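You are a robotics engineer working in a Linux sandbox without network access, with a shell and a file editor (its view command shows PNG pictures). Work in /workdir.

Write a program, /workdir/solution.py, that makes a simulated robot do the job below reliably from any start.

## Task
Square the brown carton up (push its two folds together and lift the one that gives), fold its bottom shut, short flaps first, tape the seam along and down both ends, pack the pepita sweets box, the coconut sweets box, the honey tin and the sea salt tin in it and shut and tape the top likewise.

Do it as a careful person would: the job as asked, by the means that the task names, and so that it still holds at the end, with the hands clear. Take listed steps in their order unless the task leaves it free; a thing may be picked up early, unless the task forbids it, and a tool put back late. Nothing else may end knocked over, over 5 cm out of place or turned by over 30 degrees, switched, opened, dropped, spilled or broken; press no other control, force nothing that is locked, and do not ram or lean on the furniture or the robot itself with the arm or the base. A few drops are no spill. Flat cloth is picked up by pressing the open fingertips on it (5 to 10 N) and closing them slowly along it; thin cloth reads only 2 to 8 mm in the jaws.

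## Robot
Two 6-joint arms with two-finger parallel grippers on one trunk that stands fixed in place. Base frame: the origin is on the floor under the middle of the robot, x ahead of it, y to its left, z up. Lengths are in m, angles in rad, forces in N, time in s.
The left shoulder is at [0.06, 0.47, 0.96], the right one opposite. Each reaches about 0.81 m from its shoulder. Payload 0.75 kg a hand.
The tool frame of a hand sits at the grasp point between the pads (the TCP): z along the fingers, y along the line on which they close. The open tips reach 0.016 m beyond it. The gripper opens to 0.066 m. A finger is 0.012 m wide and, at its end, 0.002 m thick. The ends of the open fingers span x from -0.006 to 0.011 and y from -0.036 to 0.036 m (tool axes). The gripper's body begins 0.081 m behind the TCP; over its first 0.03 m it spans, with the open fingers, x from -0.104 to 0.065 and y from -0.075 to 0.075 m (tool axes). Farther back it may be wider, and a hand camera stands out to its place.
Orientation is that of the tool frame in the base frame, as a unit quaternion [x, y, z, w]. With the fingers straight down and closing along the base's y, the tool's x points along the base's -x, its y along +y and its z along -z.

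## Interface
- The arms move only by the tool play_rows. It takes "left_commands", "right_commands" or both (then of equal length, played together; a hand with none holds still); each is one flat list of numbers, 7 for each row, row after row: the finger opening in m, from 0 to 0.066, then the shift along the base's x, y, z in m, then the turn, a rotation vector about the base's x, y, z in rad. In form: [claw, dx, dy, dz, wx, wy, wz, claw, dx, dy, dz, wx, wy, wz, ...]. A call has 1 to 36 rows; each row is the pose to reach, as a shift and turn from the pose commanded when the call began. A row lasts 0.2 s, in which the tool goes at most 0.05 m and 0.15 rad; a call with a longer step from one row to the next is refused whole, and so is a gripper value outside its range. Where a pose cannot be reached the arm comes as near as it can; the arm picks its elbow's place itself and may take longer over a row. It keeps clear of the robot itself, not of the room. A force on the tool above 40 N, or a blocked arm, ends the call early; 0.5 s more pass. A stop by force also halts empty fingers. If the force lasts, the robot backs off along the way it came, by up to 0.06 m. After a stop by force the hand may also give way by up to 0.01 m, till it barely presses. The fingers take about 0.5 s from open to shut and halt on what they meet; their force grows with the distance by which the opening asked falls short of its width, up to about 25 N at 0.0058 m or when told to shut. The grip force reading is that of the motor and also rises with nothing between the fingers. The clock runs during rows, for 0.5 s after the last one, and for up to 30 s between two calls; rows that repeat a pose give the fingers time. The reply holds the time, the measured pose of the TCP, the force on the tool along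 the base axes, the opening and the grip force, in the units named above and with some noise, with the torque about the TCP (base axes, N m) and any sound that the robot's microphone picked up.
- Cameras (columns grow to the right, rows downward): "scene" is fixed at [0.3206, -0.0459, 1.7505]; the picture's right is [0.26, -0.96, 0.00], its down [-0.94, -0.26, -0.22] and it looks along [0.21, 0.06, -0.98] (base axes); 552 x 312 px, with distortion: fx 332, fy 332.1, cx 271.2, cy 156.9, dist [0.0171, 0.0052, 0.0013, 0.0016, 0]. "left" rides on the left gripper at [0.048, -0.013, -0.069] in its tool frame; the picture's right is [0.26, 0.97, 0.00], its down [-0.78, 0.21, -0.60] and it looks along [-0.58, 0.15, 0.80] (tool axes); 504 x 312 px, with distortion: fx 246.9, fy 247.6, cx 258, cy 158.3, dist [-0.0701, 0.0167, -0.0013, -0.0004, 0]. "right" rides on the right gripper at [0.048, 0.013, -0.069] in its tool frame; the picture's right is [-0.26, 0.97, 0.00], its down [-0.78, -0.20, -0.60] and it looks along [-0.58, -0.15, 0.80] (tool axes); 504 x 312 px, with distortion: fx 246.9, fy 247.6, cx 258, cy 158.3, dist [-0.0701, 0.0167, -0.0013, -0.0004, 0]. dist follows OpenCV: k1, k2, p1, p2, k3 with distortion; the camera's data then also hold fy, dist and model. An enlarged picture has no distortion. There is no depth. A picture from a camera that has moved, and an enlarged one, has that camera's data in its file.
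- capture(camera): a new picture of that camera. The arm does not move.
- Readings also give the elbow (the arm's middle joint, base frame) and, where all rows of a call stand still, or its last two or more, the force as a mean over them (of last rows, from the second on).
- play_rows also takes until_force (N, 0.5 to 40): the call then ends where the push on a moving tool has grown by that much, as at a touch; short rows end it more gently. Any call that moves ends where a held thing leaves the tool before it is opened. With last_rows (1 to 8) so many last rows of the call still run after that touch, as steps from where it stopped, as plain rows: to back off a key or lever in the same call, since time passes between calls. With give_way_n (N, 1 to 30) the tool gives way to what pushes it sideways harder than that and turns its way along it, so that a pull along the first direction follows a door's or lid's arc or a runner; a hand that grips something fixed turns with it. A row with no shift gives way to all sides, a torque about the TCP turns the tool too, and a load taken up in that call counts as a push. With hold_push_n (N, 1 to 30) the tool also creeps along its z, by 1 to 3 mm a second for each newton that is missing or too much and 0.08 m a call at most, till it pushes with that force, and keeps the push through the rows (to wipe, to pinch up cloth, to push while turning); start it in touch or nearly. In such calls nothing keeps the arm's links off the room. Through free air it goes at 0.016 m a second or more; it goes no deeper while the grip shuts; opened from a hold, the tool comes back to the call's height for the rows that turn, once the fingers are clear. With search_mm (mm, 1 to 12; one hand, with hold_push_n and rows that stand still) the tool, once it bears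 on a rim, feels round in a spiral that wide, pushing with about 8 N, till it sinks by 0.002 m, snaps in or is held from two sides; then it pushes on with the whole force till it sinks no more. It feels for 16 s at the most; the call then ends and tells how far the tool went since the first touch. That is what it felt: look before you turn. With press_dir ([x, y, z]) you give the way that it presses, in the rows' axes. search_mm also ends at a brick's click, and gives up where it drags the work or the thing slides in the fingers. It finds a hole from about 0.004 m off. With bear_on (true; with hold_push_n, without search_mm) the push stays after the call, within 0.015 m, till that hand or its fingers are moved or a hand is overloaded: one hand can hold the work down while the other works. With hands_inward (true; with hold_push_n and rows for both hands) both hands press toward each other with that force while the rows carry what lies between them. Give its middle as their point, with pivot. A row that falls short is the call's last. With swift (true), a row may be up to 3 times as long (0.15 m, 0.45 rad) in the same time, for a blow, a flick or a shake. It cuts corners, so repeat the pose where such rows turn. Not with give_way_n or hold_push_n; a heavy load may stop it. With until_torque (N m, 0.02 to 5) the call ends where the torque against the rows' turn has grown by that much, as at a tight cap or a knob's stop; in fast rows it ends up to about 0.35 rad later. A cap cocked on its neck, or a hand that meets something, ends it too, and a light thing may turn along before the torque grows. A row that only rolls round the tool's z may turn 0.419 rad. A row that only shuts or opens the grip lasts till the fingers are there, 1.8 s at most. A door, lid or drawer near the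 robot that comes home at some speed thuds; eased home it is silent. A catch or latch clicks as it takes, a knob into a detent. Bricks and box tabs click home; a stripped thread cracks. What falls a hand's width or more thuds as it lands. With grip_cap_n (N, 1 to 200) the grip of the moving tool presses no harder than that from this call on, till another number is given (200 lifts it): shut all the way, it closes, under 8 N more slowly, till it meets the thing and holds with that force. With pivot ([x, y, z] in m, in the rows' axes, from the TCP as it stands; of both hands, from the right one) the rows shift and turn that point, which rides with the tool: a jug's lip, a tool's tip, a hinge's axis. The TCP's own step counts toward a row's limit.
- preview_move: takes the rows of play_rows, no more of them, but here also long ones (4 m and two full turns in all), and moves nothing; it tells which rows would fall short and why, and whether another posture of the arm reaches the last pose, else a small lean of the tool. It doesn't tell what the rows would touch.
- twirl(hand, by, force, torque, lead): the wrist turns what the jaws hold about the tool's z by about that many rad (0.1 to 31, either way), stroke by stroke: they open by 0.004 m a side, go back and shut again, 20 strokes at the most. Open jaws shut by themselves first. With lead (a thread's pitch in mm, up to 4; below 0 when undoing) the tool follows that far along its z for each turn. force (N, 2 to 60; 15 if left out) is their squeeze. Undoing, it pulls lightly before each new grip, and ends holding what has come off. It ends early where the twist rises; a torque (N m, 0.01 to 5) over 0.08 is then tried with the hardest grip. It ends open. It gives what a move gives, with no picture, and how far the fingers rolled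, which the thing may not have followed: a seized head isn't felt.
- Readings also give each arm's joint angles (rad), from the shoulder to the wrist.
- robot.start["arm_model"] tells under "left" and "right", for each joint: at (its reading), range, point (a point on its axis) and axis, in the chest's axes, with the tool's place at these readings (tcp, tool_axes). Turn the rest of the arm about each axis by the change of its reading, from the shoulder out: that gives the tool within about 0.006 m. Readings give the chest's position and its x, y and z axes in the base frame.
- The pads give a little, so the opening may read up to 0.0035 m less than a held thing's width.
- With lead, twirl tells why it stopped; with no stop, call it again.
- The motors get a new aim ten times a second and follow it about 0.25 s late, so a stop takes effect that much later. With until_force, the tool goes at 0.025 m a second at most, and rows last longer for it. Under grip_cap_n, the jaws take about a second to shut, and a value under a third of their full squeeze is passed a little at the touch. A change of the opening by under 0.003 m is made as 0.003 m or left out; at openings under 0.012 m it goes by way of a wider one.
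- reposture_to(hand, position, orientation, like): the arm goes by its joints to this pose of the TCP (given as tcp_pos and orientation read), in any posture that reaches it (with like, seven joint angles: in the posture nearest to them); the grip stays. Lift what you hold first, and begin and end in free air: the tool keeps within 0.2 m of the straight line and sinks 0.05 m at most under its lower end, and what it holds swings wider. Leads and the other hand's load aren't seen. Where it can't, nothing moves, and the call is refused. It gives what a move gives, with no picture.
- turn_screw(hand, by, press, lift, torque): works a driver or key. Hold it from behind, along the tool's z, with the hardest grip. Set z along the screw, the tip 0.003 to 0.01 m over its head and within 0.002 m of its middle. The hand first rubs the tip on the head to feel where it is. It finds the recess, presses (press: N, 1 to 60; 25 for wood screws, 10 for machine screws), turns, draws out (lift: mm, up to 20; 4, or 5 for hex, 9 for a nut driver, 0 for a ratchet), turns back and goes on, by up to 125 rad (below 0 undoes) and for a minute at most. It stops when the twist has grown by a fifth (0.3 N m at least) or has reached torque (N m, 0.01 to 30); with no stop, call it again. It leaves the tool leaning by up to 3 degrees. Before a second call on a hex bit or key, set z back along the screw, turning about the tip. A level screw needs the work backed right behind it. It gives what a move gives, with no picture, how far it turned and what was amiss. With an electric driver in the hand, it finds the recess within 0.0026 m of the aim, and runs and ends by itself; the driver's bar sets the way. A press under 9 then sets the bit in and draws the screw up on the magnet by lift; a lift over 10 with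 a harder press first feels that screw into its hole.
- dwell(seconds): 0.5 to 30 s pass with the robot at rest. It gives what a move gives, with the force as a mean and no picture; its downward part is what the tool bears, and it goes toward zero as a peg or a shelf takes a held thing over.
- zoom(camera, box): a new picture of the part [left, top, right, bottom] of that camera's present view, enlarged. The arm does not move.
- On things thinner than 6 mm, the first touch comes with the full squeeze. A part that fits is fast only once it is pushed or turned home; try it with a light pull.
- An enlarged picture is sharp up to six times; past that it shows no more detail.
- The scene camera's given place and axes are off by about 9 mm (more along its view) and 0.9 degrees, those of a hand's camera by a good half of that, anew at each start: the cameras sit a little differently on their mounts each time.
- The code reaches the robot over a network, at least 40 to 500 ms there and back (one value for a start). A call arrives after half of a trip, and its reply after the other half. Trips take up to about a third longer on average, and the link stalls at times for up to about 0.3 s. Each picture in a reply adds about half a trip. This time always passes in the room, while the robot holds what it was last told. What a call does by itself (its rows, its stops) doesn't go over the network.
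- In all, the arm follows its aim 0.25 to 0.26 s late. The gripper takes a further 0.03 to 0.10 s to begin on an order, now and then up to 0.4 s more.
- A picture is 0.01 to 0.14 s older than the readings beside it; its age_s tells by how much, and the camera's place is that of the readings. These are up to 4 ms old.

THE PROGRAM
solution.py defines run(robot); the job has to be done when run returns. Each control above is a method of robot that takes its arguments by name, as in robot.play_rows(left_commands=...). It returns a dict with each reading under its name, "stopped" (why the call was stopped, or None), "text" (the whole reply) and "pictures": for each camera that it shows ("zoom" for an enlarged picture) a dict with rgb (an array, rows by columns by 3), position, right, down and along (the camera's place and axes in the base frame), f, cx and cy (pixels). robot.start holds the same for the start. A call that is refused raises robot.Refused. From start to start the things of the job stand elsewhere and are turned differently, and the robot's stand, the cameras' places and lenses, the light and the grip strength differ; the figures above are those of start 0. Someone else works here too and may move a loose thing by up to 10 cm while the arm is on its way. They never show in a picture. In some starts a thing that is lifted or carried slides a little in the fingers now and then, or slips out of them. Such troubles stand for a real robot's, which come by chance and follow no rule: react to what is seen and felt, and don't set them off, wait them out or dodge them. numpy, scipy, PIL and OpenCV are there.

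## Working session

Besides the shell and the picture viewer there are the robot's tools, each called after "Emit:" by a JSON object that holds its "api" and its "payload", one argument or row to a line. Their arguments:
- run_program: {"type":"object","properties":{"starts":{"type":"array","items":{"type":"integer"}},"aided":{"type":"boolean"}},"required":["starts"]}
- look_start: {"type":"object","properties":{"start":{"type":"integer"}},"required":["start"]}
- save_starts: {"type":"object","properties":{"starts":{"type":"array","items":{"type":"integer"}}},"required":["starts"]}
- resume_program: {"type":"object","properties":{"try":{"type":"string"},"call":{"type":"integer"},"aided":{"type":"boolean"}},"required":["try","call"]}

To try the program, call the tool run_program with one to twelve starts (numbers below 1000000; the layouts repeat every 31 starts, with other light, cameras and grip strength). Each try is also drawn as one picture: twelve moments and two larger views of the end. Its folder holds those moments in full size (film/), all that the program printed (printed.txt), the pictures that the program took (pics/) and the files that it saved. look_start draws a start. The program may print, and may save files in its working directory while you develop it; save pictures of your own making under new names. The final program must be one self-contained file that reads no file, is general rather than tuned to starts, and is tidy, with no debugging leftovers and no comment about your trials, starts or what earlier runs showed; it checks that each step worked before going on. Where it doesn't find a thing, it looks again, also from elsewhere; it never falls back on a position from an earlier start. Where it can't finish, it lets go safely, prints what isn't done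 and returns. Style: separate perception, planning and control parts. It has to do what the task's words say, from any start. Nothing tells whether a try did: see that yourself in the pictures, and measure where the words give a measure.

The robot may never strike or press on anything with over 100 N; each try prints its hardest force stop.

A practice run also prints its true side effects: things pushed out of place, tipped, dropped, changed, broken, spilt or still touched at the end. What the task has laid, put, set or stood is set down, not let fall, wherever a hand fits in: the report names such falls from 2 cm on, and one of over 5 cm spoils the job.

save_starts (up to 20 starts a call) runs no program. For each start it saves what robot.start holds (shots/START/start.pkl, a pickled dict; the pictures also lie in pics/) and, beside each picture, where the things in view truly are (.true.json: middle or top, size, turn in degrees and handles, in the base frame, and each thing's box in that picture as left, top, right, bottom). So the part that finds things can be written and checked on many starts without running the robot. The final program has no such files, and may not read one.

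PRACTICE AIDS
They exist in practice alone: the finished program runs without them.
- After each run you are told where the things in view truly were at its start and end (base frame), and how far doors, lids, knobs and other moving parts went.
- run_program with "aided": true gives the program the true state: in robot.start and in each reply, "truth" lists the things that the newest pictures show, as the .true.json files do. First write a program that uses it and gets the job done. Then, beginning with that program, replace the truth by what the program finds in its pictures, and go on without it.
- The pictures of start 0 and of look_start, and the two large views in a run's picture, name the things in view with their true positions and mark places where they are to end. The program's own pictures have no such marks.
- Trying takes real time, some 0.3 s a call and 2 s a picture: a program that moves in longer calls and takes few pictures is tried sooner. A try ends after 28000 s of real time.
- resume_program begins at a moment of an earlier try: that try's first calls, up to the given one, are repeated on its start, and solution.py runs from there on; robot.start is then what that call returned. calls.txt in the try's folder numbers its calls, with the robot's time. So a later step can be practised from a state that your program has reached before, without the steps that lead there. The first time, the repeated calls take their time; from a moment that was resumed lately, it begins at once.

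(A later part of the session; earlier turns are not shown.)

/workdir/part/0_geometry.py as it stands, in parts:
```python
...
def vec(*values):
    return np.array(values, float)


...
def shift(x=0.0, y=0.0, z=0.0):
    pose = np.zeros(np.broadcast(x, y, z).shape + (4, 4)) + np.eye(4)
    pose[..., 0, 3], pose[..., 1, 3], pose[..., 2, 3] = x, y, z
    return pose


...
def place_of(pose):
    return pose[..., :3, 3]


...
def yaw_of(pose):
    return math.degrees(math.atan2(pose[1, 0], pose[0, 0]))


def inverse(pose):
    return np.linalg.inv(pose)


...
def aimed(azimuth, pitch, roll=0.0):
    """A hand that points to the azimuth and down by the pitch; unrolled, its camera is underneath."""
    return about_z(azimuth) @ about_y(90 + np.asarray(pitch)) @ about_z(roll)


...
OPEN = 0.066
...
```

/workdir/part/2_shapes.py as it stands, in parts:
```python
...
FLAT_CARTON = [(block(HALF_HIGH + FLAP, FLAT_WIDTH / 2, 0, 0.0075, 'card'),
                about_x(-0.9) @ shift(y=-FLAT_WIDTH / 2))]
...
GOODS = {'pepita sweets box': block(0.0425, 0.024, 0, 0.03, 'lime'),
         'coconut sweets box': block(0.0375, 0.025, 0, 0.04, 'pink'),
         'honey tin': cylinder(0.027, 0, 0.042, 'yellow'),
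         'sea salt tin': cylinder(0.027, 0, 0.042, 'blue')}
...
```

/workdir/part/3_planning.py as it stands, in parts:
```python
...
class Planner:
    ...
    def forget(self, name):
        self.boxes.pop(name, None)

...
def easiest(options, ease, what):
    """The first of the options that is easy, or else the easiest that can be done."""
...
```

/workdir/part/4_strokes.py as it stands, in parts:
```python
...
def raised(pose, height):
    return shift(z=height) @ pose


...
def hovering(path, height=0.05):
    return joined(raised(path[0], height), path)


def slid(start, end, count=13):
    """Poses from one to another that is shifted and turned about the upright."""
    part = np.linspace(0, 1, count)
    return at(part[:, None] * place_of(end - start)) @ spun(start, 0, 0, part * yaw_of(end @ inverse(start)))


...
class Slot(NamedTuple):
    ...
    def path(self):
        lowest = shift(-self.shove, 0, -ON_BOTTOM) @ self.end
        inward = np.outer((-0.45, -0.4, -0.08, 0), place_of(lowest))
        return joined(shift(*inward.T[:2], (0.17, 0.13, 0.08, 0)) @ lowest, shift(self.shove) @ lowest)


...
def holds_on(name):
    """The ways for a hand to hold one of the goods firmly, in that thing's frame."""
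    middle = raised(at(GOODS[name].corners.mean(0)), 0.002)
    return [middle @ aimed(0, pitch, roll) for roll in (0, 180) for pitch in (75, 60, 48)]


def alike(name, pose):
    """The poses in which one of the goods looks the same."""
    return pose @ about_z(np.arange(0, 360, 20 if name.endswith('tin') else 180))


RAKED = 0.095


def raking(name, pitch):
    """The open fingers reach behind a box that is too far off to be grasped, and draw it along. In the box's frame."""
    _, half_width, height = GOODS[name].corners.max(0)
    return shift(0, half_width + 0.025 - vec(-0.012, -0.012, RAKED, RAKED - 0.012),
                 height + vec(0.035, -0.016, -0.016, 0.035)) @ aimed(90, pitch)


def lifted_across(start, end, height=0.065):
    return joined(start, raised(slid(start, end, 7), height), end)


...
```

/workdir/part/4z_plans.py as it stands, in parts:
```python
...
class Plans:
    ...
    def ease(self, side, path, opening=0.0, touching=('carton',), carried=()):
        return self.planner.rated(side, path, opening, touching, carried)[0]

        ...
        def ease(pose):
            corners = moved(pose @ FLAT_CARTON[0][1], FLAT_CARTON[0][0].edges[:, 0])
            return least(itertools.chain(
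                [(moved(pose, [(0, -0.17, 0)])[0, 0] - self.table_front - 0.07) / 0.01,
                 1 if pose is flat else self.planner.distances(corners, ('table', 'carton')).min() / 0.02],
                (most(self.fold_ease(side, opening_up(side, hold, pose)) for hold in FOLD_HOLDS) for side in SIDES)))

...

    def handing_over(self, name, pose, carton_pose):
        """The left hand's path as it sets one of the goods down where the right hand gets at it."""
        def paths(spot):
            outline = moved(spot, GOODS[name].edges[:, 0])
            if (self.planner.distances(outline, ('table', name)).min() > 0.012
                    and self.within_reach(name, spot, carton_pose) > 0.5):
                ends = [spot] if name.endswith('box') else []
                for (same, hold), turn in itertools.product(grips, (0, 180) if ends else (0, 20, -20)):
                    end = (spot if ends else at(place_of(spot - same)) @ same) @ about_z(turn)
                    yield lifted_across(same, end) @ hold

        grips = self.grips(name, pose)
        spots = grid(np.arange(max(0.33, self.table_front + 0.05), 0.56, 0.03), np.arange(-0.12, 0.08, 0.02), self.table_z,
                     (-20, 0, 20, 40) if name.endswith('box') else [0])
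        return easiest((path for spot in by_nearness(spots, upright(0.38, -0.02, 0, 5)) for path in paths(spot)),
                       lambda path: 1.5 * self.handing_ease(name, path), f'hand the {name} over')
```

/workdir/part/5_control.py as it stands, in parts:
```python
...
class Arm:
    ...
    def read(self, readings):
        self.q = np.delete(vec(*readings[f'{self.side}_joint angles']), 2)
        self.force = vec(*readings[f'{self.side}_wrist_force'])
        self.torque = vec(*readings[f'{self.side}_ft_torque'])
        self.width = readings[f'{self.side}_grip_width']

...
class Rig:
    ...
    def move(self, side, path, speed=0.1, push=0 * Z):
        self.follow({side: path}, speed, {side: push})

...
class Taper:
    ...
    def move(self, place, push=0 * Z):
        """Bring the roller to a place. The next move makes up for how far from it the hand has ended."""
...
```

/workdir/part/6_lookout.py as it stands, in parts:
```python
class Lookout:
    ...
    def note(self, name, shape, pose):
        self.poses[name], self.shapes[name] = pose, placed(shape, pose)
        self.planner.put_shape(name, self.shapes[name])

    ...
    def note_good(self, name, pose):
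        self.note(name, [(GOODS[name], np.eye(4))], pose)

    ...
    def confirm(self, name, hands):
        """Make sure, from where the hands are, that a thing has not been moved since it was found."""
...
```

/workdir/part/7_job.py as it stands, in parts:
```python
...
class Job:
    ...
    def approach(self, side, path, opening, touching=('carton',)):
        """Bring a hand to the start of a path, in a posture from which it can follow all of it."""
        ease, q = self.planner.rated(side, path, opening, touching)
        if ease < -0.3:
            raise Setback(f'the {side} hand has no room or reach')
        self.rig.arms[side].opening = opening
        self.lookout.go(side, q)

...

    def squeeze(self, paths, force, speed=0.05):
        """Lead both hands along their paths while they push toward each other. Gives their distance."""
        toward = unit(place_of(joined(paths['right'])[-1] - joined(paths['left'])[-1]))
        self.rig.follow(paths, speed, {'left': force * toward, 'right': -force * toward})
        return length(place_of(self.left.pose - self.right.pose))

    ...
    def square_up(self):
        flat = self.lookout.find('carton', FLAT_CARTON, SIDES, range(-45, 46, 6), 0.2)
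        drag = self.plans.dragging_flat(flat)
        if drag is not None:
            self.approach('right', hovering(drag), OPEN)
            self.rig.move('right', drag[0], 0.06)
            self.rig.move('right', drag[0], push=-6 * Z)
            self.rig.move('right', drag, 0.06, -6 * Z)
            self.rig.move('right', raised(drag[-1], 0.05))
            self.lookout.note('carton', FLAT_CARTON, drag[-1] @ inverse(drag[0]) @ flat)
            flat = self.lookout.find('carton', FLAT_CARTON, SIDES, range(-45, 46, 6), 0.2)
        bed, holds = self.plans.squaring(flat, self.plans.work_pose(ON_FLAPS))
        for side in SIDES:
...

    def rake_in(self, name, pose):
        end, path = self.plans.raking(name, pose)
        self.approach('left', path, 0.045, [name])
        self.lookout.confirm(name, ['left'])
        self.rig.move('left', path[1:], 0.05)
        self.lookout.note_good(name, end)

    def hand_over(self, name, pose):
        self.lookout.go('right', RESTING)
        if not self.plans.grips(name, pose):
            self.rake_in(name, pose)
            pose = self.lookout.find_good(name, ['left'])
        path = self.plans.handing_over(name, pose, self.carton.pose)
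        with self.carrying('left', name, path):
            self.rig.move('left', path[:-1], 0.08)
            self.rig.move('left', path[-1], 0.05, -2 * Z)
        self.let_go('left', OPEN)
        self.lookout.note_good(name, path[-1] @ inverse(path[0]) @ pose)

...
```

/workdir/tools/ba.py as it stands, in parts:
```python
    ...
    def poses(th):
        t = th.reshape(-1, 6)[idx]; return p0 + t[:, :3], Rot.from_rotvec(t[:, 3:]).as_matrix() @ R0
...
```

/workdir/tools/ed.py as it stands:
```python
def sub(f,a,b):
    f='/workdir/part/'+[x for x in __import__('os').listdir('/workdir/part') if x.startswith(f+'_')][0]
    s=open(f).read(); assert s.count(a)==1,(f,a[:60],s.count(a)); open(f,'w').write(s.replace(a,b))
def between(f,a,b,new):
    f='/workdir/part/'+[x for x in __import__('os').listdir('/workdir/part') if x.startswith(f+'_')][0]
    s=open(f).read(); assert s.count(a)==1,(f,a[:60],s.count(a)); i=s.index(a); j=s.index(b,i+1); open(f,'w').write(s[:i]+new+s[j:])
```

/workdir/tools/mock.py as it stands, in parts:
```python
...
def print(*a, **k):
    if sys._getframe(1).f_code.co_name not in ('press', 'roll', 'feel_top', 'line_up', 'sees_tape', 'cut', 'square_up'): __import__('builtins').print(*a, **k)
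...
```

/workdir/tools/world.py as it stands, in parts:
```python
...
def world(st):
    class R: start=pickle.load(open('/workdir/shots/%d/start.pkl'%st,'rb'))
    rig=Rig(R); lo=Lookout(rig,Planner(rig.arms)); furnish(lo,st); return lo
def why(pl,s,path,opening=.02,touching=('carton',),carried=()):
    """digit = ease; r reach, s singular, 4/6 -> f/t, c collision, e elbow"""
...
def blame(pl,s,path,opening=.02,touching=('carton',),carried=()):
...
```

```bash
cd /workdir && cat > /tmp/rk.py <<'E'
exec(open('/workdir/tools/world.py').read())
for st in (1,14):
    lo=world(st); pl=lo.planner; name='coconut sweets box'; pose=lo.poses[name]
    for n in ('honey tin','sea salt tin','carton'): pl.forget(n)
    print(st,'front',lo.table_front,{n:(np.round(place_of(p)[:2],3),round(yaw_of(p))) for n,p in lo.poses.items()})
    outward = place_of(pose - pl.arms['left'].kinematics.mount)
    pose = max(alike(name, pose), key=lambda same: same[:3, 1] @ outward)
    for pitch in (66,60,54,48,42):
        print(pitch, blame(pl,'left',pose@raking(name,pitch),0.045,[name]))
    for h in holds_on(name):
        for same in alike(name,pose):
            print('   grip',blame(pl,'left',hovering([same@h],0.065),OPEN,[name]))
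E
python3 /tmp/rk.py
```

```text
1 front 0.3650000000000002 {'pepita sweets box': (array([0.575, 0.15 ]), 71), 'coconut sweets box': (array([0.695, 0.226]), 79), 'honey tin': (array([0.667, 0.125]), 75), 'sea salt tin': (array([0.603, 0.252]), 75), 'carton': (array([ 0.464, -0.053]), 14), 'tape gun': (array([ 0.562, -0.568]), 11), 'board': (array([0.635, 0.188]), 75)}
66 unreachable 0.5
60 unreachable 0.5714285714285714
54 unreachable 0.6428571428571429
48 -0.52 S pepita sweets box 22 ball11@10/14
42 -0.31 s pepita sweets box 19 ball11@10/14
   grip unreachable 0.0
   grip unreachable 0.0
   grip unreachable 0.0
   grip unreachable 0.0
   grip unreachable 0.0
   grip unreachable 0.0
   grip unreachable 0.0
   grip unreachable 0.0
   grip unreachable 0.0
   grip unreachable 0.0
   grip unreachable 0.0
   grip unreachable 0.0
14 front 0.39000000000000024 {'pepita sweets box': (array([0.507, 0.2  ]), 28), 'coconut sweets box': (array([0.647, 0.173]), 36), 'honey tin': (array([0.557, 0.118]), 32), 'sea salt tin': (array([0.596, 0.255]), 32), 'carton': (array([ 0.485, -0.049]), 16), 'tape gun': (array([ 0.58 , -0.545]), 4), 'board': (array([0.577, 0.186]), 32)}
66 unreachable 0.5714285714285714
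60 unreachable 0.6428571428571429
54 -0.48 S pepita sweets box 24 ball11@10/14
48 -0.02 S pepita sweets box 22 ball11@10/14
42 0.16 S pepita sweets box 19 ball11@10/14
   grip unreachable 0.0
   grip unreachable 0.0
   grip unreachable 0.0
   grip unreachable 0.0
   grip unreachable 0.0
   grip unreachable 0.0
   grip unreachable 0.0
   grip unreachable 0.0
   grip unreachable 0.0
   grip unreachable 0.0
   grip unreachable 0.0
   grip unreachable 0.6666666666666666
```

```bash
cd /workdir && grep -n "GOODS = " -A4 part/*.py && grep -n "^BOARD" part/*.py && cat tools/ed.py tools/mk && cat tools/dev.py | cut -c1-220
```

```text
part/2_shapes.py:296:GOODS = {'pepita sweets box': block(0.0425, 0.024, 0, 0.03, 'lime'),
part/2_shapes.py-297-         'coconut sweets box': block(0.0375, 0.025, 0, 0.04, 'pink'),
part/2_shapes.py-298-         'honey tin': cylinder(0.027, 0, 0.042, 'yellow'),
part/2_shapes.py-299-         'sea salt tin': cylinder(0.027, 0, 0.042, 'blue')}
part/2_shapes.py-300-
part/2_shapes.py:294:BOARD_HEIGHT = 0.008
part/2_shapes.py:295:BOARD = [(block(0.105, 0.1, 0, BOARD_HEIGHT, 'card'), np.eye(4))]
def sub(f,a,b):
    f='/workdir/part/'+[x for x in __import__('os').listdir('/workdir/part') if x.startswith(f+'_')][0]
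    s=open(f).read(); assert s.count(a)==1,(f,a[:60],s.count(a)); open(f,'w').write(s.replace(a,b))
def between(f,a,b,new):
    f='/workdir/part/'+[x for x in __import__('os').listdir('/workdir/part') if x.startswith(f+'_')][0]
    s=open(f).read(); assert s.count(a)==1,(f,a[:60],s.count(a)); i=s.index(a); j=s.index(b,i+1); open(f,'w').write(s[:i]+new+s[j:])
#!/usr/bin/env python3
"""mk final | mk [exp.py] [run[/start]:call]  -> solution.py"""
import sys, base64, py_compile
exec(open('/workdir/tools/lib.py').read()); os.chdir('/workdir')
src = ''.join(open(f).read() for f in sorted(glob.glob('part/*.py')))
if 'final' not in sys.argv:
    res = []
    for a in sys.argv[1:]:
        if ':' in a:
            r, n = a.split(':'); r = tuple(map(int, r.split('/')))
            log, marks = load(*r); res.append((int(n), base64.b64encode(marks[max(m for m in marks if m <= int(n))]), max(e.get('t', 0) for e in log if e['n'] <= int(n))))
    src += 'RESUME = %r\nJOB_LINE, DEV_LINE = %d, %d\n' % (res, src[:src.index('class Job')].count('\n'), src.count('\n'))
    src += ''.join(open(f).read() for f in ['tools/dev.py'] + [a for a in sys.argv[1:] if a.endswith('.py')])
open('solution.py', 'w').write(src); py_compile.compile('solution.py', doraise=True)


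# ---------------------------------------------------------------- development only
import base64, io, pickle, sys, time, traceback, zlib
np.set_printoptions(precision=3, suppress=True, linewidth=200)
DEV = dict(n=0, log=[], truth={}, marks={}, t=0)


class _P(pickle.Pickler):
    def persistent_id(self, o):
        if isinstance(o, Spy): return 'robot'
        if isinstance(o, type) and globals().get(o.__name__) is o and o.__module__ == Rig.__module__: return o.__name__
        if isinstance(o, np.ndarray) and o.size > 100000: return 'none'


class _U(pickle.Unpickler):
    def persistent_load(self, k): return DEV['robot'] if k == 'robot' else None if k == 'none' else globals()[k]


def freeze(o):
    b = io.BytesIO(); _P(b).dump(o); return zlib.compress(b.getvalue())


def thaw(b): return _U(io.BytesIO(zlib.decompress(b))).load()


def where():
    return '>'.join('%s:%d' % (f.name, f.lineno) if f.lineno > JOB_LINE else f.name for f in traceback.extract_stack() if f.filename == Rig.play.__code__.co_filename and f.lineno < DEV_LINE and f.name not in ('run', 'cal


class Spy:
    def __init__(s, robot):
        s.r, s.start, s.Refused = robot, robot.start, robot.Refused
        s.note('start', {}, robot.start)

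    def note(s, name, kw, r):
        for t in r.get('truth', []): DEV['truth'][t['name'].replace('brown carton ', '')] = t
        e = {k: v for k, v in r.items() if k not in ('pictures', 'text', 'arm_model')}
        DEV['t'] = r.get('t', DEV['t'])
        e.update(n=DEV['n'], name=name, where=where())
        if 'job' in DEV: e['arms'] = {k: (a.goal, a.pose, a.push, a.opening) for k, a in DEV['job'].rig.arms.items() if 'left_tcp_pos' not in r or a.read(r) is None}
        DEV['log'].append(e)

    def __getattr__(s, name):
        def f(**kw):
            DEV['n'] += 1
            try: r = getattr(s.r, name)(**kw)
            except s.Refused as e:
                print(DEV['n'], 'REFUSED', name, str(e)[:200], where()); raise
            s.note(name, kw, r)
            return r
        return f


def mark(tag):
    DEV['marks'][DEV['n']] = freeze((DEV['job'], DEV['truth'])); DEV['log'][-1].setdefault('tags', []).append(tag)


def angles(T):
    return ' '.join(''.join(w[0] for w in n.replace('brown carton ', '').replace('back', 'K').split()).upper() + '=%d' % round(t['now']) for n, t in sorted(T.items()) if 'now' in t and abs(t['now']) > 2.5 and abs(t['now'


def state(tag=''):
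    T = {t['name']: t for t in DEV['log'][-1].get('truth', [])}; j = DEV['job']
    print(DEV['n'], tag, angles(T), *[(a.force.round(0).astype(int), (place_of(a.pose - a.goal) * 1e3).round().astype(int))[k] for a in (j.left, j.right) for k in (0, 1)])


def compare(tag=''):
    j = DEV['job']; T = DEV['truth']; c = j.carton; t = T.get('brown carton')
    out = '%d t%d %s' % (DEV['n'], DEV['t'], tag)
    if c is not None and t: out += ' carton %s yaw %.1f sk %.0f fl %s | true %s %.1f %s' % (place_of(c.pose), yaw_of(c.pose), c.skew, np.round(c.upper).astype(int), vec(*t['centre']), t['yaw'], angles(T))
    else: out += ' ' + ' '.join('%s %s' % (n[:3], np.r_[1e3 * (place_of(p @ shift(y=-.1 * (n == 'carton'))) - T[m]['centre'])[:2], wrapped(yaw_of(p) - T[m]['yaw'], 90) * ('tin' not in n)].round().astype(int)) for n, p in
    print(out)


def goods(*names):
    T = DEV['truth']; j = DEV['job']; t = T['brown carton']; C = upright(*t['centre'], t['yaw']) @ shift(y=-.072); C = upright(*place_of(C)[:2], .73, wrapped(t['yaw'], 180))
    for n in names or GOODS:
        print(DEV['n'], n[:4], (moved(inverse(C), [T[n]['centre']])[0] * 1e3).round().astype(int), round(wrapped(T[n]['yaw'] - t['yaw'], 180)), 'seen', (place_of(inverse(j.carton.pose) @ j.lookout.poses[n]) * 1e3 + [0, 0


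_view = Rig.view
def _logged_view(self, *a):
    v = _view(self, *a); DEV['log'][-1]['view'] = v; return v
Rig.view = _logged_view
_init = Setback.__init__
def _told(self, *a):
    _init(self, *a); print(DEV['n'], 'SETBACK', str(self)[:160], where())
Setback.__init__ = _told


def run(robot):
    RESUME = min(globals()['RESUME'], key=lambda r: abs(r[2] - robot.start['t']), default=None)
    DEV['n'] = RESUME[0] if RESUME else 0
    robot = DEV['robot'] = Spy(robot)
    if RESUME and RESUME[1]:
        job, DEV['truth'] = thaw(base64.b64decode(RESUME[1]))
    else:
        if 'scene' not in robot.start['pictures']:
            robot.start = {**robot.start, 'pictures': robot.capture(camera='scene')['pictures']}
        job = Job(robot)
    DEV['job'] = job
    try:
        main(job) if 'main' in globals() else job.run()
    except Exception:
        print(''.join(traceback.format_exc().splitlines(True)[-7:]) * (sys.exc_info()[0] is not Setback))
    finally:
        mark('end')
        for e in DEV['log']:
            if 'view' in e: e['view']._colours = {}
        open('log.bin', 'wb').write(freeze((DEV['log'], DEV['marks'])))
        print('calls', DEV['n'], 't', DEV['t'])
Arm.contact = (0, 0, 0); Job.setbacks = 0
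if __name__ != 'sol':
    def print(*a, **k):
        with open('out.txt', 'a') as f: __import__('builtins').print(*a, **k, file=f)
        if a and str(a[0]).startswith(('Not done', 'The carton')): __import__('builtins').print(str(a[0])[:50])
```

```bash
cd /workdir && cat > /tmp/rk.py <<'E'
exec(open('/workdir/tools/world.py').read())
def dr(name,pitch,roll):
    _, w, h = GOODS[name].corners.max(0)
    return shift(0, w-0.008-vec(0,0,RAKED,RAKED), h+vec(.035,.002,.002,.035))@aimed(90,pitch,roll)
for st in (1,14):
    lo=world(st); pl=lo.planner; name='coconut sweets box'; pose=lo.poses[name]
    for n in ('honey tin','sea salt tin','carton'): pl.forget(n)
    outward = place_of(pose - pl.arms['left'].kinematics.mount)
    pose = max(alike(name, pose), key=lambda same: same[:3, 1] @ outward)
    for ex in (0,.03,.06):
      print(st,ex,[(pitch, why(pl,'left',pose@shift(y=ex)@dr(name,pitch,0),0.035,[name])) for pitch in (66,60,54,48,42,36,30,24,18,12)])
E
python3 /tmp/rk.py
```

```text
1 0 [(66, '.'), (60, '1'), (54, '5'), (48, 's'), (42, 's'), (36, 's'), (30, '0'), (24, '7'), (18, '2'), (12, 'c')]
1 0.03 [(66, '.'), (60, '.'), (54, '.'), (48, '1'), (42, 's'), (36, 's'), (30, 's'), (24, '3'), (18, '2'), (12, 'c')]
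1 0.06 [(66, '.'), (60, '.'), (54, '.'), (48, '.'), (42, 'S'), (36, 's'), (30, 's'), (24, 's'), (18, 'S'), (12, 'S')]
14 0 [(66, '0'), (60, '4'), (54, '7'), (48, '8'), (42, '9'), (36, '9'), (30, '8'), (24, '7'), (18, '2'), (12, 'c')]
14 0.03 [(66, '.'), (60, '.'), (54, '1'), (48, '4'), (42, '5'), (36, '5'), (30, '5'), (24, '4'), (18, '2'), (12, 'c')]
14 0.06 [(66, '.'), (60, '.'), (54, '.'), (48, 'S'), (42, '0'), (36, '1'), (30, '1'), (24, '1'), (18, '0'), (12, 'S')]
```

```bash
cd /workdir && cat > /tmp/e.py <<'E'
exec(open('/workdir/tools/ed.py').read())
between('4','RAKED = 0.095','def lifted_across','''def pressing_box(name, pitch):
    """The fingertips press on a box's lid, so near its far edge that it does not tip as they draw it along."""
    _, half_width, height = GOODS[name].corners.max(0)
    return shift(0, half_width - 0.01, height + 0.001) @ aimed(90, pitch)


''')
between('4z','    def raking(','    def handing_over','''    def dragging_box(self, name, pose):
        """The left hand's path to draw a box nearer that is too far off to be grasped."""
        outward = place_of(pose - self.planner.arms['left'].kinematics.mount)
        pose = max(alike(name, pose), key=lambda same: same[:3, 1] @ outward)
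        return easiest([slid(pose, pose @ shift(y=-0.09)) @ pressing_box(name, pitch) for pitch in range(60, 20, -6)],
                       lambda path: self.ease('left', hovering(path), 0.035, [name]), f'get at the {name}')

''')
between('7','    def rake_in','    def hand_over','')
sub('7',"            self.rake_in(name, pose)\n","            self.lookout.note_good(name, self.drag('left', name, self.plans.dragging_box(name, pose), 0.035) @ pose)\n")
between('7',"            self.approach('right', hovering(drag), OPEN)","            flat = self.lookout.find","            self.lookout.note('carton', FLAT_CARTON, self.drag('right', 'carton', drag, OPEN) @ flat)\n")
sub('7',"    def squeeze(self",'''    def drag(self, side, name, path, opening):
        """Press the fingertips on a thing and draw it along. Gives the shift."""
        self.approach(side, hovering(path), opening, [name])
        self.lookout.confirm(name, [side])
        self.rig.move(side, path[0], 0.06)
        self.rig.move(side, path[0], push=-6 * Z)
        self.rig.move(side, path, 0.06, -6 * Z)
        self.rig.move(side, raised(path[-1], 0.05))
        return path[-1] @ inverse(path[0])

    def squeeze(self''')
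E
python3 /tmp/e.py && tools/mk && tools/dry 1 14 | cut -c1-200 | tail -20; cat tools/dryall
```

```text
-- 1 fmssccnstmmppppmccnspThe carton is packed and taped shut.
calls 746 t 1310
-- 14 fmssccnstmmppppmccnspThe carton is packed and taped shut.
calls 725 t 1273
#!/bin/bash
cd /workdir; tools/mk; (tools/dry 0 1 2 3 4 5 6 7 8 9 > /tmp/d1 2>&1 &  tools/dry 10 11 12 13 14 15 16 17 18 19 > /tmp/d2 2>&1; wait); cat /tmp/d1 /tmp/d2 | grep -v '^$' | grep -E '^--|Error' | sed 's/The carton is packed and taped shut./ OK/' | cut -c1-170
```

```bash
cd /workdir && cat part/6_lookout.py && cat part/5_control.py
```

```text
class Lookout:
    """Takes pictures with the fixed camera and with the free hands, and keeps track of where things are."""

    def __init__(self, rig, planner):
        self.rig, self.planner = rig, planner
        self.overview = View(rig.robot.start['pictures']['scene'], 'scene')
        self.table_z = self.table_front = None
        self.poses, self.shapes = {}, {}

    def go(self, side, q):
        self.rig.travel(side, self.planner.route(side, q))

    def note(self, name, shape, pose):
        self.poses[name], self.shapes[name] = pose, placed(shape, pose)
        self.planner.put_shape(name, self.shapes[name])

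    def forget(self, name):
        self.shapes.pop(name, None)
        self.planner.forget(name)

    def hand_view(self, side, q):
        self.go(side, q)
        self.rig.follow({side: self.rig.arms[side].goal}, openings={side: OPEN})
        return self.rig.view(side)

    def scene_view(self, target, radius):
        pixels = self.overview.pixels(target + radius * np.vstack([np.eye(3), -np.eye(3)]) @ self.overview.pose[:3, :3].T)
        half = self.overview.size / 2 * np.clip((np.ptp(pixels, axis=0) / self.overview.size).max(), 1 / 6, 1)
        middle = np.clip(pixels.mean(0), half, self.overview.size - half)
        return self.rig.view('scene', np.r_[middle - half, middle + half])

    def views_of(self, target, radius, hands, elsewhere=False, steepness=0.5):
        """Pictures of a place from these hands, which keep out of the fixed camera's way, and from that."""
        views = []
        for side in hands:
            arm = self.rig.arms[side]
            q, eyes = self.planner.viewpoints(side, target, 0.16 + radius, 0.34 + radius)
            if len(q):
                centres, radii = arm.kinematics.balls(q, OPEN)
                aside = (length(np.cross(centres - target, unit(self.overview.eye - target))) - radii).min(1)
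                way = np.abs(q - arm.q).max(1)
                cost = (np.abs(way - 1.2 * elsewhere) + 30 * np.maximum(radius - aside, 0)
                        + 20 * np.maximum(steepness - unit(eyes - target)[:, 2], 0))
                views.append(self.hand_view(side, q[cost.argmin()]))
        return views + [self.scene_view(target, radius)]

    def screened(self, views, *looked_for):
        for view in views:
            view.screens = [part for name, shape in self.shapes.items() if name not in looked_for for part in shape]
            view.screens.append(PLATFORM)
        return views

    def survey(self):
        """Calibrate the arms and cameras, then find the table and all that is on it."""
        self.planner.put('table', [(0.18, -1, 0), (1.4, 1, 0.85)])
        self.planner.put('leaflet', [(0.58, -1, 0), (1.4, 1, 1.04)])
        for side in SIDES:
            self.go(side, RESTING)
        size = self.overview.size
        views = [self.rig.view('scene', np.r_[size * corner, size * corner + size / 2])
                 for corner in itertools.product((0, 0.5), repeat=2)]
        views.append(self.scene_view(vec(0.75, -0.2, 0.85), 0.2))
        for stops in (6, 4, 4):
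            for side, target in zip(SIDES, (vec(0.55, 0.05, 0.75), vec(0.55, -0.35, 0.75))):
                tour = self.planner.tour(side, [target, vec(0.68, -0.2, 0.8)], stops)
                views += [self.hand_view(side, q) for q in tour]
                self.go(side, RESTING)
            calibration, marks, doubt = calibrated(views)
            if doubt < 0.002:
                break
        else:
            raise Setback('the pictures do not fit together')
        self.rig.adopt(calibration)
        for view, pose in zip(views, calibration.camera_poses(views)):
            view.balls = moved(pose @ inverse(view.pose), view.balls[0]), view.balls[1]
            view.pose = pose
        self.take_stock(self.screened(views), marks)

    def take_stock(self, views, marks):
        front, right, left = table_extent(views, NOMINAL_TABLE_Z)
        middle = vec(front + 0.2, (left + right) / 2, NOMINAL_TABLE_Z)
        pose, _ = located(FLAT_CARTON, views, middle + 0.17 * Y, 0.18, range(-45, 46, 6), 0.015, 0.01)
        self.note('carton', FLAT_CARTON, pose)
        self.table_z = middle[2] = pose[2, 3]
        self.table_front, right, left = table_extent(views, self.table_z)
        self.planner.put('table', [(self.table_front, right, 0), (1.4, left, self.table_z)])
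        self.planner.put('leaflet', *leaflet_extent(marks, middle))
        pose, _ = located(TAPE_GUN, views, middle + [0, -0.3, GUN_HALF_THICK], 0.25, range(-50, 51, 10), 0.012)
        self.note('tape gun', TAPE_GUN, pose)
        for name, solid in GOODS.items():
            pose, _ = located([(solid, np.eye(4))], views, middle + [0, 0.33, BOARD_HEIGHT], 0.27, yaws_of(name))
            self.note_good(name, pose)
        among = np.mean([place_of(self.poses[name]) for name in GOODS], 0) - BOARD_HEIGHT * Z
        self.note('board', BOARD, located(BOARD, self.screened(views), among, 0.05, range(0, 180, 6))[0])

    def find(self, name, shape, hands, yaws, radius, height_doubt=1e-4):
        """Look for an upright thing around its last known place, and again from elsewhere if need be."""
        last, views = self.poses[name], []
        middle = np.mean([moved(pose, solid.corners).mean(0) for solid, pose in placed(shape, last)], 0)
        for look in range(3):
            views = self.screened(views[:-1] + self.views_of(middle, radius + 0.04 * look, hands, look > 0), name)
            pose, match = located(shape, views, place_of(last), 0.12 + 0.08 * look, yaws, height_doubt=height_doubt)
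            if match > 0.45:
                self.note(name, shape, pose)
                return pose
        raise Unseen(f'the {name} is not to be seen')

    def find_good(self, name, hands):
        """Look for one of the goods, which stands on the board or on the table."""
        for _ in range(2):
            pose = self.find(name, [(GOODS[name], np.eye(4))], hands, yaws_of(name), 0.06)
            on_board = np.abs(place_of(inverse(self.poses['board']) @ pose)).max() < 0.1
            rise = self.table_z + BOARD_HEIGHT * on_board - pose[2, 3]
            if abs(rise) < 0.002:
                return pose
            self.note_good(name, raised(pose, rise))
        return self.poses[name]

    def note_good(self, name, pose):
        self.note(name, [(GOODS[name], np.eye(4))], pose)

    def find_packed(self, name):
        """Look down into the carton for one of the goods."""
        middle = place_of(self.poses['carton'])
        views = self.screened(self.views_of(middle, 0.13, ['right'], steepness=0.97), name)
        pose, match = located([(GOODS[name], np.eye(4))], views, middle + (0.01 - ON_BOTTOM) * Z, 0.08, yaws_of(name),
                              height_doubt=0.004)
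        print('packed %.2f' % match, end=' ')
        if match < 0.35:
            raise Unseen(f'the {name} is neither on the table nor in the carton')
        self.poses[name] = pose
        self.forget(name)

    def sees_tape(self, carton):
        bare = bare_spots(carton, self.screened(self.views_of(place_of(carton.pose), 0.14, SIDES), 'carton'))
        print('bare', bare, end=' ')
        return not bare

    def confirm(self, name, hands):
        """Make sure, from where the hands are, that a thing has not been moved since it was found."""
        corners = np.vstack([moved(pose, solid.corners) for solid, pose in self.shapes[name]])
        views = [self.rig.view(side) for side in hands]
        views.append(self.scene_view(corners.mean(0), 0.03 + np.ptp(corners, axis=0).max() / 2))
        offset, _, support = fitted(lambda values: placed(self.shapes[name], shift(*values)), (0, 0), (0.015, 0.015),
                                    self.screened(views, name))
        if length(offset) > 0.007 or support[:, 0].sum() < 0.25 * (support[:, 1].sum() - 10):
            print('confirm', name, offset * 1e3, support.sum(0))
            raise Setback(f'the {name} has been moved')

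    def find_carton(self, expected, hands=SIDES, radius=0.12):
        """Look for the opened carton, which is expected to be as given but may stand elsewhere."""
        views = []
        for look in range(3):
            views = views[:-1] + self.views_of(place_of(expected.pose), 0.17 + 0.03 * look, hands, look > 0)
            carton, match = measured_carton(expected, self.screened(views, 'carton'), radius, self.table_front)
            if match > 0.3:
                self.note('carton', carton.shape, carton.pose)
                return carton
        raise Setback('the carton is not as it should be')


# ======================================================================================================
# Control
# ======================================================================================================

class Slip(Setback):
    """What a hand held has left it."""


class Arm:
    """One arm's readings and what it was last told. Its orders allow for the joints' give and friction."""

    def __init__(self, side, readings):
        self.side = side
        self.nominal = self.kinematics = Kinematics(side)
        self.read(readings)
        self.opening = min(self.width, OPEN)
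        self.hold_nothing()
        self.lose_track()

    def hold_nothing(self):
        self.carried, self.load = [], []
        self.contact = (0, 0, 0)      # the point that pushes, in the hand's frame

    def read(self, readings):
        self.q = np.delete(vec(*readings[f'{self.side}_joint angles']), 2)
        self.force = vec(*readings[f'{self.side}_wrist_force'])
        self.torque = vec(*readings[f'{self.side}_ft_torque'])
        self.width = readings[f'{self.side}_grip_width']

    def lose_track(self):
        """Take the measured pose for the commanded one, which is not known at the start or after a stop."""
        self.goal_q, self.order = self.q, self.tool_pose(self.q)
        self.push, self.strain, self.trim, self.heading = np.zeros(3), np.zeros(6), np.zeros(6), np.zeros(6)
        self.on_track = False

    @property
    def pose(self):
        return self.kinematics.hand(self.q)

    @property
    def goal(self):
        return self.kinematics.hand(self.goal_q)

    def balls(self):
        return self.kinematics.balls(self.q, self.width, self.carried)

    def tool_pose(self, q):
        return self.nominal.hand(q) @ inverse(FINGERTIPS)

    def postures_along(self, path):
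        both = self.kinematics.postures(path)
        q = both[np.abs(both[:, 0] - self.goal_q).sum(1).argmin()]
        if not ((q[1:] > JOINT_LOW) & (q[1:] < JOINT_HIGH) & (np.abs(np.diff(q, axis=0)) < 1)).all():
            raise Setback(f'the {self.side} hand cannot reach')
        return q[1:]

    def orders(self, postures, pushes):
        """The tool poses to command so that the arm goes through the postures, pushing with these forces."""
        links = self.kinematics.links(postures)
        weight = sum(self.kinematics.torques(links, link, point, -9.81 * mass * Z)
                     for link, mass, point in [*LINK_MASSES, *self.load])
        strains = self.kinematics.torques(links, 6, self.contact, pushes) * JOINT_GIVE
        told = []
        for q, sag, strain in zip(postures, weight * JOINT_GIVE, strains):
            self.heading = np.clip(self.heading + (q + strain - self.goal_q - self.strain) / 0.003, -1, 1)
            self.trim = self.trim * math.exp(-np.abs(q - self.goal_q).max() / 0.3)
            self.goal_q, self.strain = q, strain
            told.append(q + strain - sag + self.heading * JOINT_DRAG + self.trim)
        self.push = pushes[-1]
        return self.tool_pose(np.array(told))


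class Rig:
    """Moves the arms and takes the pictures."""

    def __init__(self, robot):
        self.robot = robot
        self.arms = {side: Arm(side, robot.start) for side in SIDES}
        self.calibration = Calibration()
        self.sounds = ''

    def adopt(self, calibration):
        self.calibration = calibration
        for side, arm in self.arms.items():
            arm.kinematics = calibration.arm(side)

    def call(self, control, sides, **arguments):
        try:
            reply = getattr(self.robot, control)(**arguments)
        except self.robot.Refused as refusal:
            trouble = f'refused: {refusal}'
        else:
            for arm in self.arms.values():
                arm.read(reply)
            self.sounds += str(reply.get('heard', ''))
            trouble = reply['stopped'] or next((key for key in reply if 'out of reach' in key), None)
        if trouble:
            for side in sides:
                self.arms[side].lose_track()
            raise (Slip if 'left the tool' in trouble else Setback)(trouble)

    def play(self, orders, **options):
        """Command these tool poses, in rows no longer than the robot takes."""
        paths = filled_in([np.concatenate([[self.arms[side].order], poses]) for side, poses in orders.items()],
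                          0.049, 8.4)
        for first in range(1, len(paths[0]), 36):
            commands = {}
            for side, path in zip(orders, paths):
                arm, poses = self.arms[side], path[first:first + 36]
                rows = np.c_[np.full(len(poses), arm.opening), place_of(poses - arm.order),
                             turn_of(poses @ inverse(arm.order))]
                commands[f'{side}_commands'], arm.order = rows.ravel().tolist(), poses[-1]
            self.call('play_rows', orders, **commands, **options)

    def follow(self, paths, speed=0.1, pushes=None, openings=None, **options):
        """Lead one hand, or both in step, through poses. A push builds up along the way and stays till the next move."""
        ways = [np.concatenate([[self.arms[side].goal], np.reshape(path, (-1, 4, 4))]) for side, path in paths.items()]
        postures = {side: self.arms[side].postures_along(path)
                    for side, path in zip(paths, filled_in(ways, 0.2 * speed, min(7.0, 2 + 50 * speed)))}
        orders = {}
        for side, q in postures.items():
            arm = self.arms[side]
            arm.opening = (openings or {}).get(side, arm.opening)
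            orders[side] = arm.orders(q, np.linspace(arm.push, (pushes or {}).get(side, 0 * Z), len(q) + 1)[1:])
        self.play(orders, **options)

    def move(self, side, path, speed=0.1, push=0 * Z):
        self.follow({side: path}, speed, {side: push})

    def grip(self, side, opening, force=200):
        """Open or close a hand where it stands. The robot takes what gives way in the jaws for lost, so go on then."""
        goal, push = self.arms[side].goal, self.arms[side].push
        for _ in range(3):
            with contextlib.suppress(Slip):
                self.follow({side: [goal] * 3}, pushes={side: push}, openings={side: opening}, grip_cap_n=force)
                return

    def settle(self, *sides, tolerance=0.0012):
        """Trim the orders till the hands stand at their goals or meet firm resistance."""
        for _ in range(3):
            arms = [arm for arm in map(self.arms.get, sides)
                    if length(place_of(arm.goal - arm.pose)) > tolerance and length(arm.force) < 10]
            for arm in arms:
                arm.trim = arm.trim + 0.8 * np.clip(arm.goal_q - arm.q, -0.03, 0.03)
                arm.heading = np.clip(arm.heading + (arm.goal_q - arm.q) / 0.004, -1, 1)
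            if arms:
                self.follow({arm.side: arm.goal for arm in arms}, pushes={arm.side: arm.push for arm in arms})

    def swing(self, side, q):
        """Go to a posture by the joints, which also makes the commanded pose known."""
        arm = self.arms[side]
        arm.order, arm.on_track = arm.orders(q[None], np.zeros((1, 3)))[0], True
        self.call('reposture_to', [side], hand=side, position=place_of(arm.order).tolist(),
                  orientation=Rotation.from_matrix(arm.order[:3, :3]).as_quat().tolist(),
                  like=np.insert(q, 2, 0).tolist())

    def travel(self, side, route):
        """Go along a route of postures: in rows where the wrist is bent, by the joints where it is straight."""
        arm, way = self.arms[side], []
        for start, end in zip(route, route[1:]):
            hands = arm.kinematics.hand(np.linspace(start, end, 11))
            rows = max(length(np.diff(place_of(hands), axis=0)).max() / 0.0045, np.abs(end - start).max() / 0.25,
                       length(turn_of(hands[1:] @ inverse(hands[:-1]))).max() / 0.0135)
            way.extend(np.linspace(start, end, 2 + int(rows * (1.5 if arm.carried else 1)))[1:])
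        bends = np.abs(np.r_[route[0][4], np.array(way)[:, 4]])
        straight = np.minimum(bends[1:], bends[:-1]) < STRAIGHT_WRIST - 0.01
        for by_joints, stretch in itertools.groupby(zip(straight, way), lambda pair: pair[0]):
            q = np.array([posture for _, posture in stretch])
            if by_joints:
                self.swing(side, q[-1])
            else:
                self.play({side: arm.orders(q, np.zeros((len(q), 3)))})
        if not arm.on_track:
            self.swing(side, route[-1])

    def wait(self, seconds):
        self.call('dwell', [], seconds=seconds)

    def view(self, camera, box=None):
        """A new picture, enlarged from the box if one is given."""
        if box is None:
            picture = self.robot.capture(camera=camera)['pictures'][camera]
        else:
            picture = self.robot.zoom(camera=camera, box=[int(round(edge)) for edge in box])['pictures']['zoom']
        view = View(picture, camera, self.arms[camera].q if camera in SIDES else None)
        view.pose = self.calibration.camera_poses([view])[0]
        view.balls = tuple(map(np.concatenate, zip(*(arm.kinematics.balls(arm.q, arm.width)
                                                     for arm in self.arms.values()))))
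        return view


class Taper:
    """Leads the tape gun in the right hand over the carton, which the left hand holds down."""

    def __init__(self, rig, planner, carton_pose):
        """Begin when the tape gun has just been grasped."""
        self.rig, self.planner, self.frame, self.axes = rig, planner, carton_pose, carton_pose[:3, :3]
        self.left, self.right = rig.arms.values()
        self.watch = GunWatch(*self.sight())
        self.hold, self.twist, self.drift = ON_HANDLE, 0.0, np.zeros(3)
        self.unbroken = True

    def sight(self):
        return self.rig.view('right'), self.right.pose @ inverse(ON_HANDLE)

    def move(self, place, push=0 * Z):
        """Bring the roller to a place. The next move makes up for how far from it the hand has ended."""
        goal = roller_at(*place) @ self.hold @ about_z(self.twist)
        self.rig.follow({'left': self.left.goal, 'right': self.frame @ at(self.drift) @ goal}, 0.05,
                        {'left': self.axes @ vec(-0.4 * push[0], 0, -19 if place[1] < 0 else -16), 'right': self.axes @ push})
        miss = place_of(inverse(self.frame) @ self.right.pose - goal)
        self.drift = np.clip(self.drift - 0.7 * miss, -0.01, 0.01) * (push == 0)
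        if length(miss * (push == 0)) > 0.02:
            raise Setback('the tape gun has caught on something')

    def fly(self, places):
        self.twist = 0.0
        for place in places:
            self.move(place)

    def line_up(self, places):
        """Fly through the places, and at the last turn the hand by as much as the gun has given in it."""
        self.fly(places)
        swivel, tilt, *slide = self.watch.give(*self.sight())
        print('[sw%.1f %.0f %.0f %.1f]' % (swivel, tilt, slide[0] * 1e3, slide[2] * 1e3), end=' ')
        for part in (0.9, 0.7, 0.45, 0.2, 0):
            self.hold = inverse(given_way(part * swivel, min(tilt, 0), *slide)) @ ON_HANDLE
            if self.planner.rated('right', self.frame @ roller_at(*places[-1]) @ self.hold, 0.023, ['carton'])[0] > 0:
                break
        self.fly(places[-1:])

    def bearing(self, way):
        """The roller's push along a way, as the wrist's torque tells it, and that push's lever."""
        into_hand = self.right.pose[:3, :3].T
        torque = (into_hand @ self.right.torque - np.cross(GUN_BALANCE, into_hand @ (-9.81 * GUN_MASS * Z)))[2]
        lever = np.cross(self.right.contact, into_hand @ self.axes @ -way)[2]
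        return torque / lever, lever

    def press(self, place, way, force):
        """Roll to a place. The handle gives in the fingers, so the wrist twists on till the roller bears there.

        Gives what was heard.
        """
        self.rig.sounds = ''
        for gain in (4, 7, 10, 10, 10, 0):
            self.move(place, force * way)
            borne, lever = self.bearing(way)
            if borne > force - 0.3:
                break
            self.twist = np.clip(self.twist - np.clip(gain * lever * (force + 0.4 - borne), -4, 4), -16, 16)
        print('%.1f/%.0f%s' % (borne, self.twist, self.rig.sounds.replace('rip', 'r').replace('snap', 'S').replace(', ', '')), end=' ')
        if borne < 0.5 * force:
            raise Setback('the roller does not bear on the carton')
        return self.rig.sounds

    def roll(self, places, way, force):
        """Lay tape through the places. It rips as it unrolls, so a silent stretch is rolled again, harder."""
        self.press(places[0], way, force)
        for start, end in zip(places, places[1:]):
            heard = self.press(end, way, force)
            if 'rip' not in heard:
                force += 0.6
                self.line_up(np.array([end, start]) - 0.01 * vec(way[0], way[2], 0))
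                heard += self.press(start, way, force) + self.press(end, way, force)
            self.unbroken &= 'rip' in heard and not ('snap' in heard and way[2])
        print('|', end=' ')

    def cut(self):
        """Tilt the blade onto the tape till it is heard to part."""
        lowest, *tilted = TAPE_STROKE['cut']
        self.press(lowest, X, 5)
        for place in tilted:
            if 'snap' in self.press(place, X, 5):
                break
        self.rig.sounds = ''
        self.fly(TAPE_STROKE['off'])
        print('off', self.rig.sounds)
```

```bash
cd /workdir; (tools/dry $(seq 100 111) > /tmp/d1 2>&1 &  tools/dry $(seq 112 123) > /tmp/d2 2>&1; wait); cat /tmp/d1 /tmp/d2 | grep -v '^$' | grep -E '^--|Error' | sed 's/The carton is packed and taped shut./ OK/' | cut -c1-200
```

```text
-- 100 fmssccnstmmppppmccnsp OK
-- 101 fmssccnstmmppppmccnsp OK
-- 102 fmssccnstmmppppmccnsp OK
-- 103 fmssccnstmmppppmccnsp OK
-- 104 fmssccnstmmppppmccnsp OK
-- 105 fmssccnstmmppppmccnsp OK
-- 106 fmssccnstmmppppmccnsp OK
-- 107 fmssccnstmmppppmccnsp OK
-- 108 fmssccnstmmppppmccnsp OK
-- 109 fmssccnstmmppppmccnsp OK
-- 110 fmssccnstmmppppmccnsp OK
-- 111 fmssccnstmmppppmccnsp OK
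-- 112 fmssccnstmmppppmccnsp OK
-- 113 fmssccnstmmppppmccnsp OK
-- 114 fmssccnstmmppppmccnsp OK
-- 115 fmssccnstmmppppmccnsp OK
-- 116 fmssccnstmmppppmccnsp OK
-- 117 fmssccnstmmppppmccnsp OK
-- 118 fmssccnstmmppppmccnsp OK
-- 119 fmssccnstmmppppmccnsp OK
-- 120 fmssccnstmmppppmccnsp OK
-- 121 fmssccnstmmppppmccnsp OK
-- 122 fmssccnstmmppppmccnsp OK
-- 123 fmssccnstmmppppmccnsp OK
```

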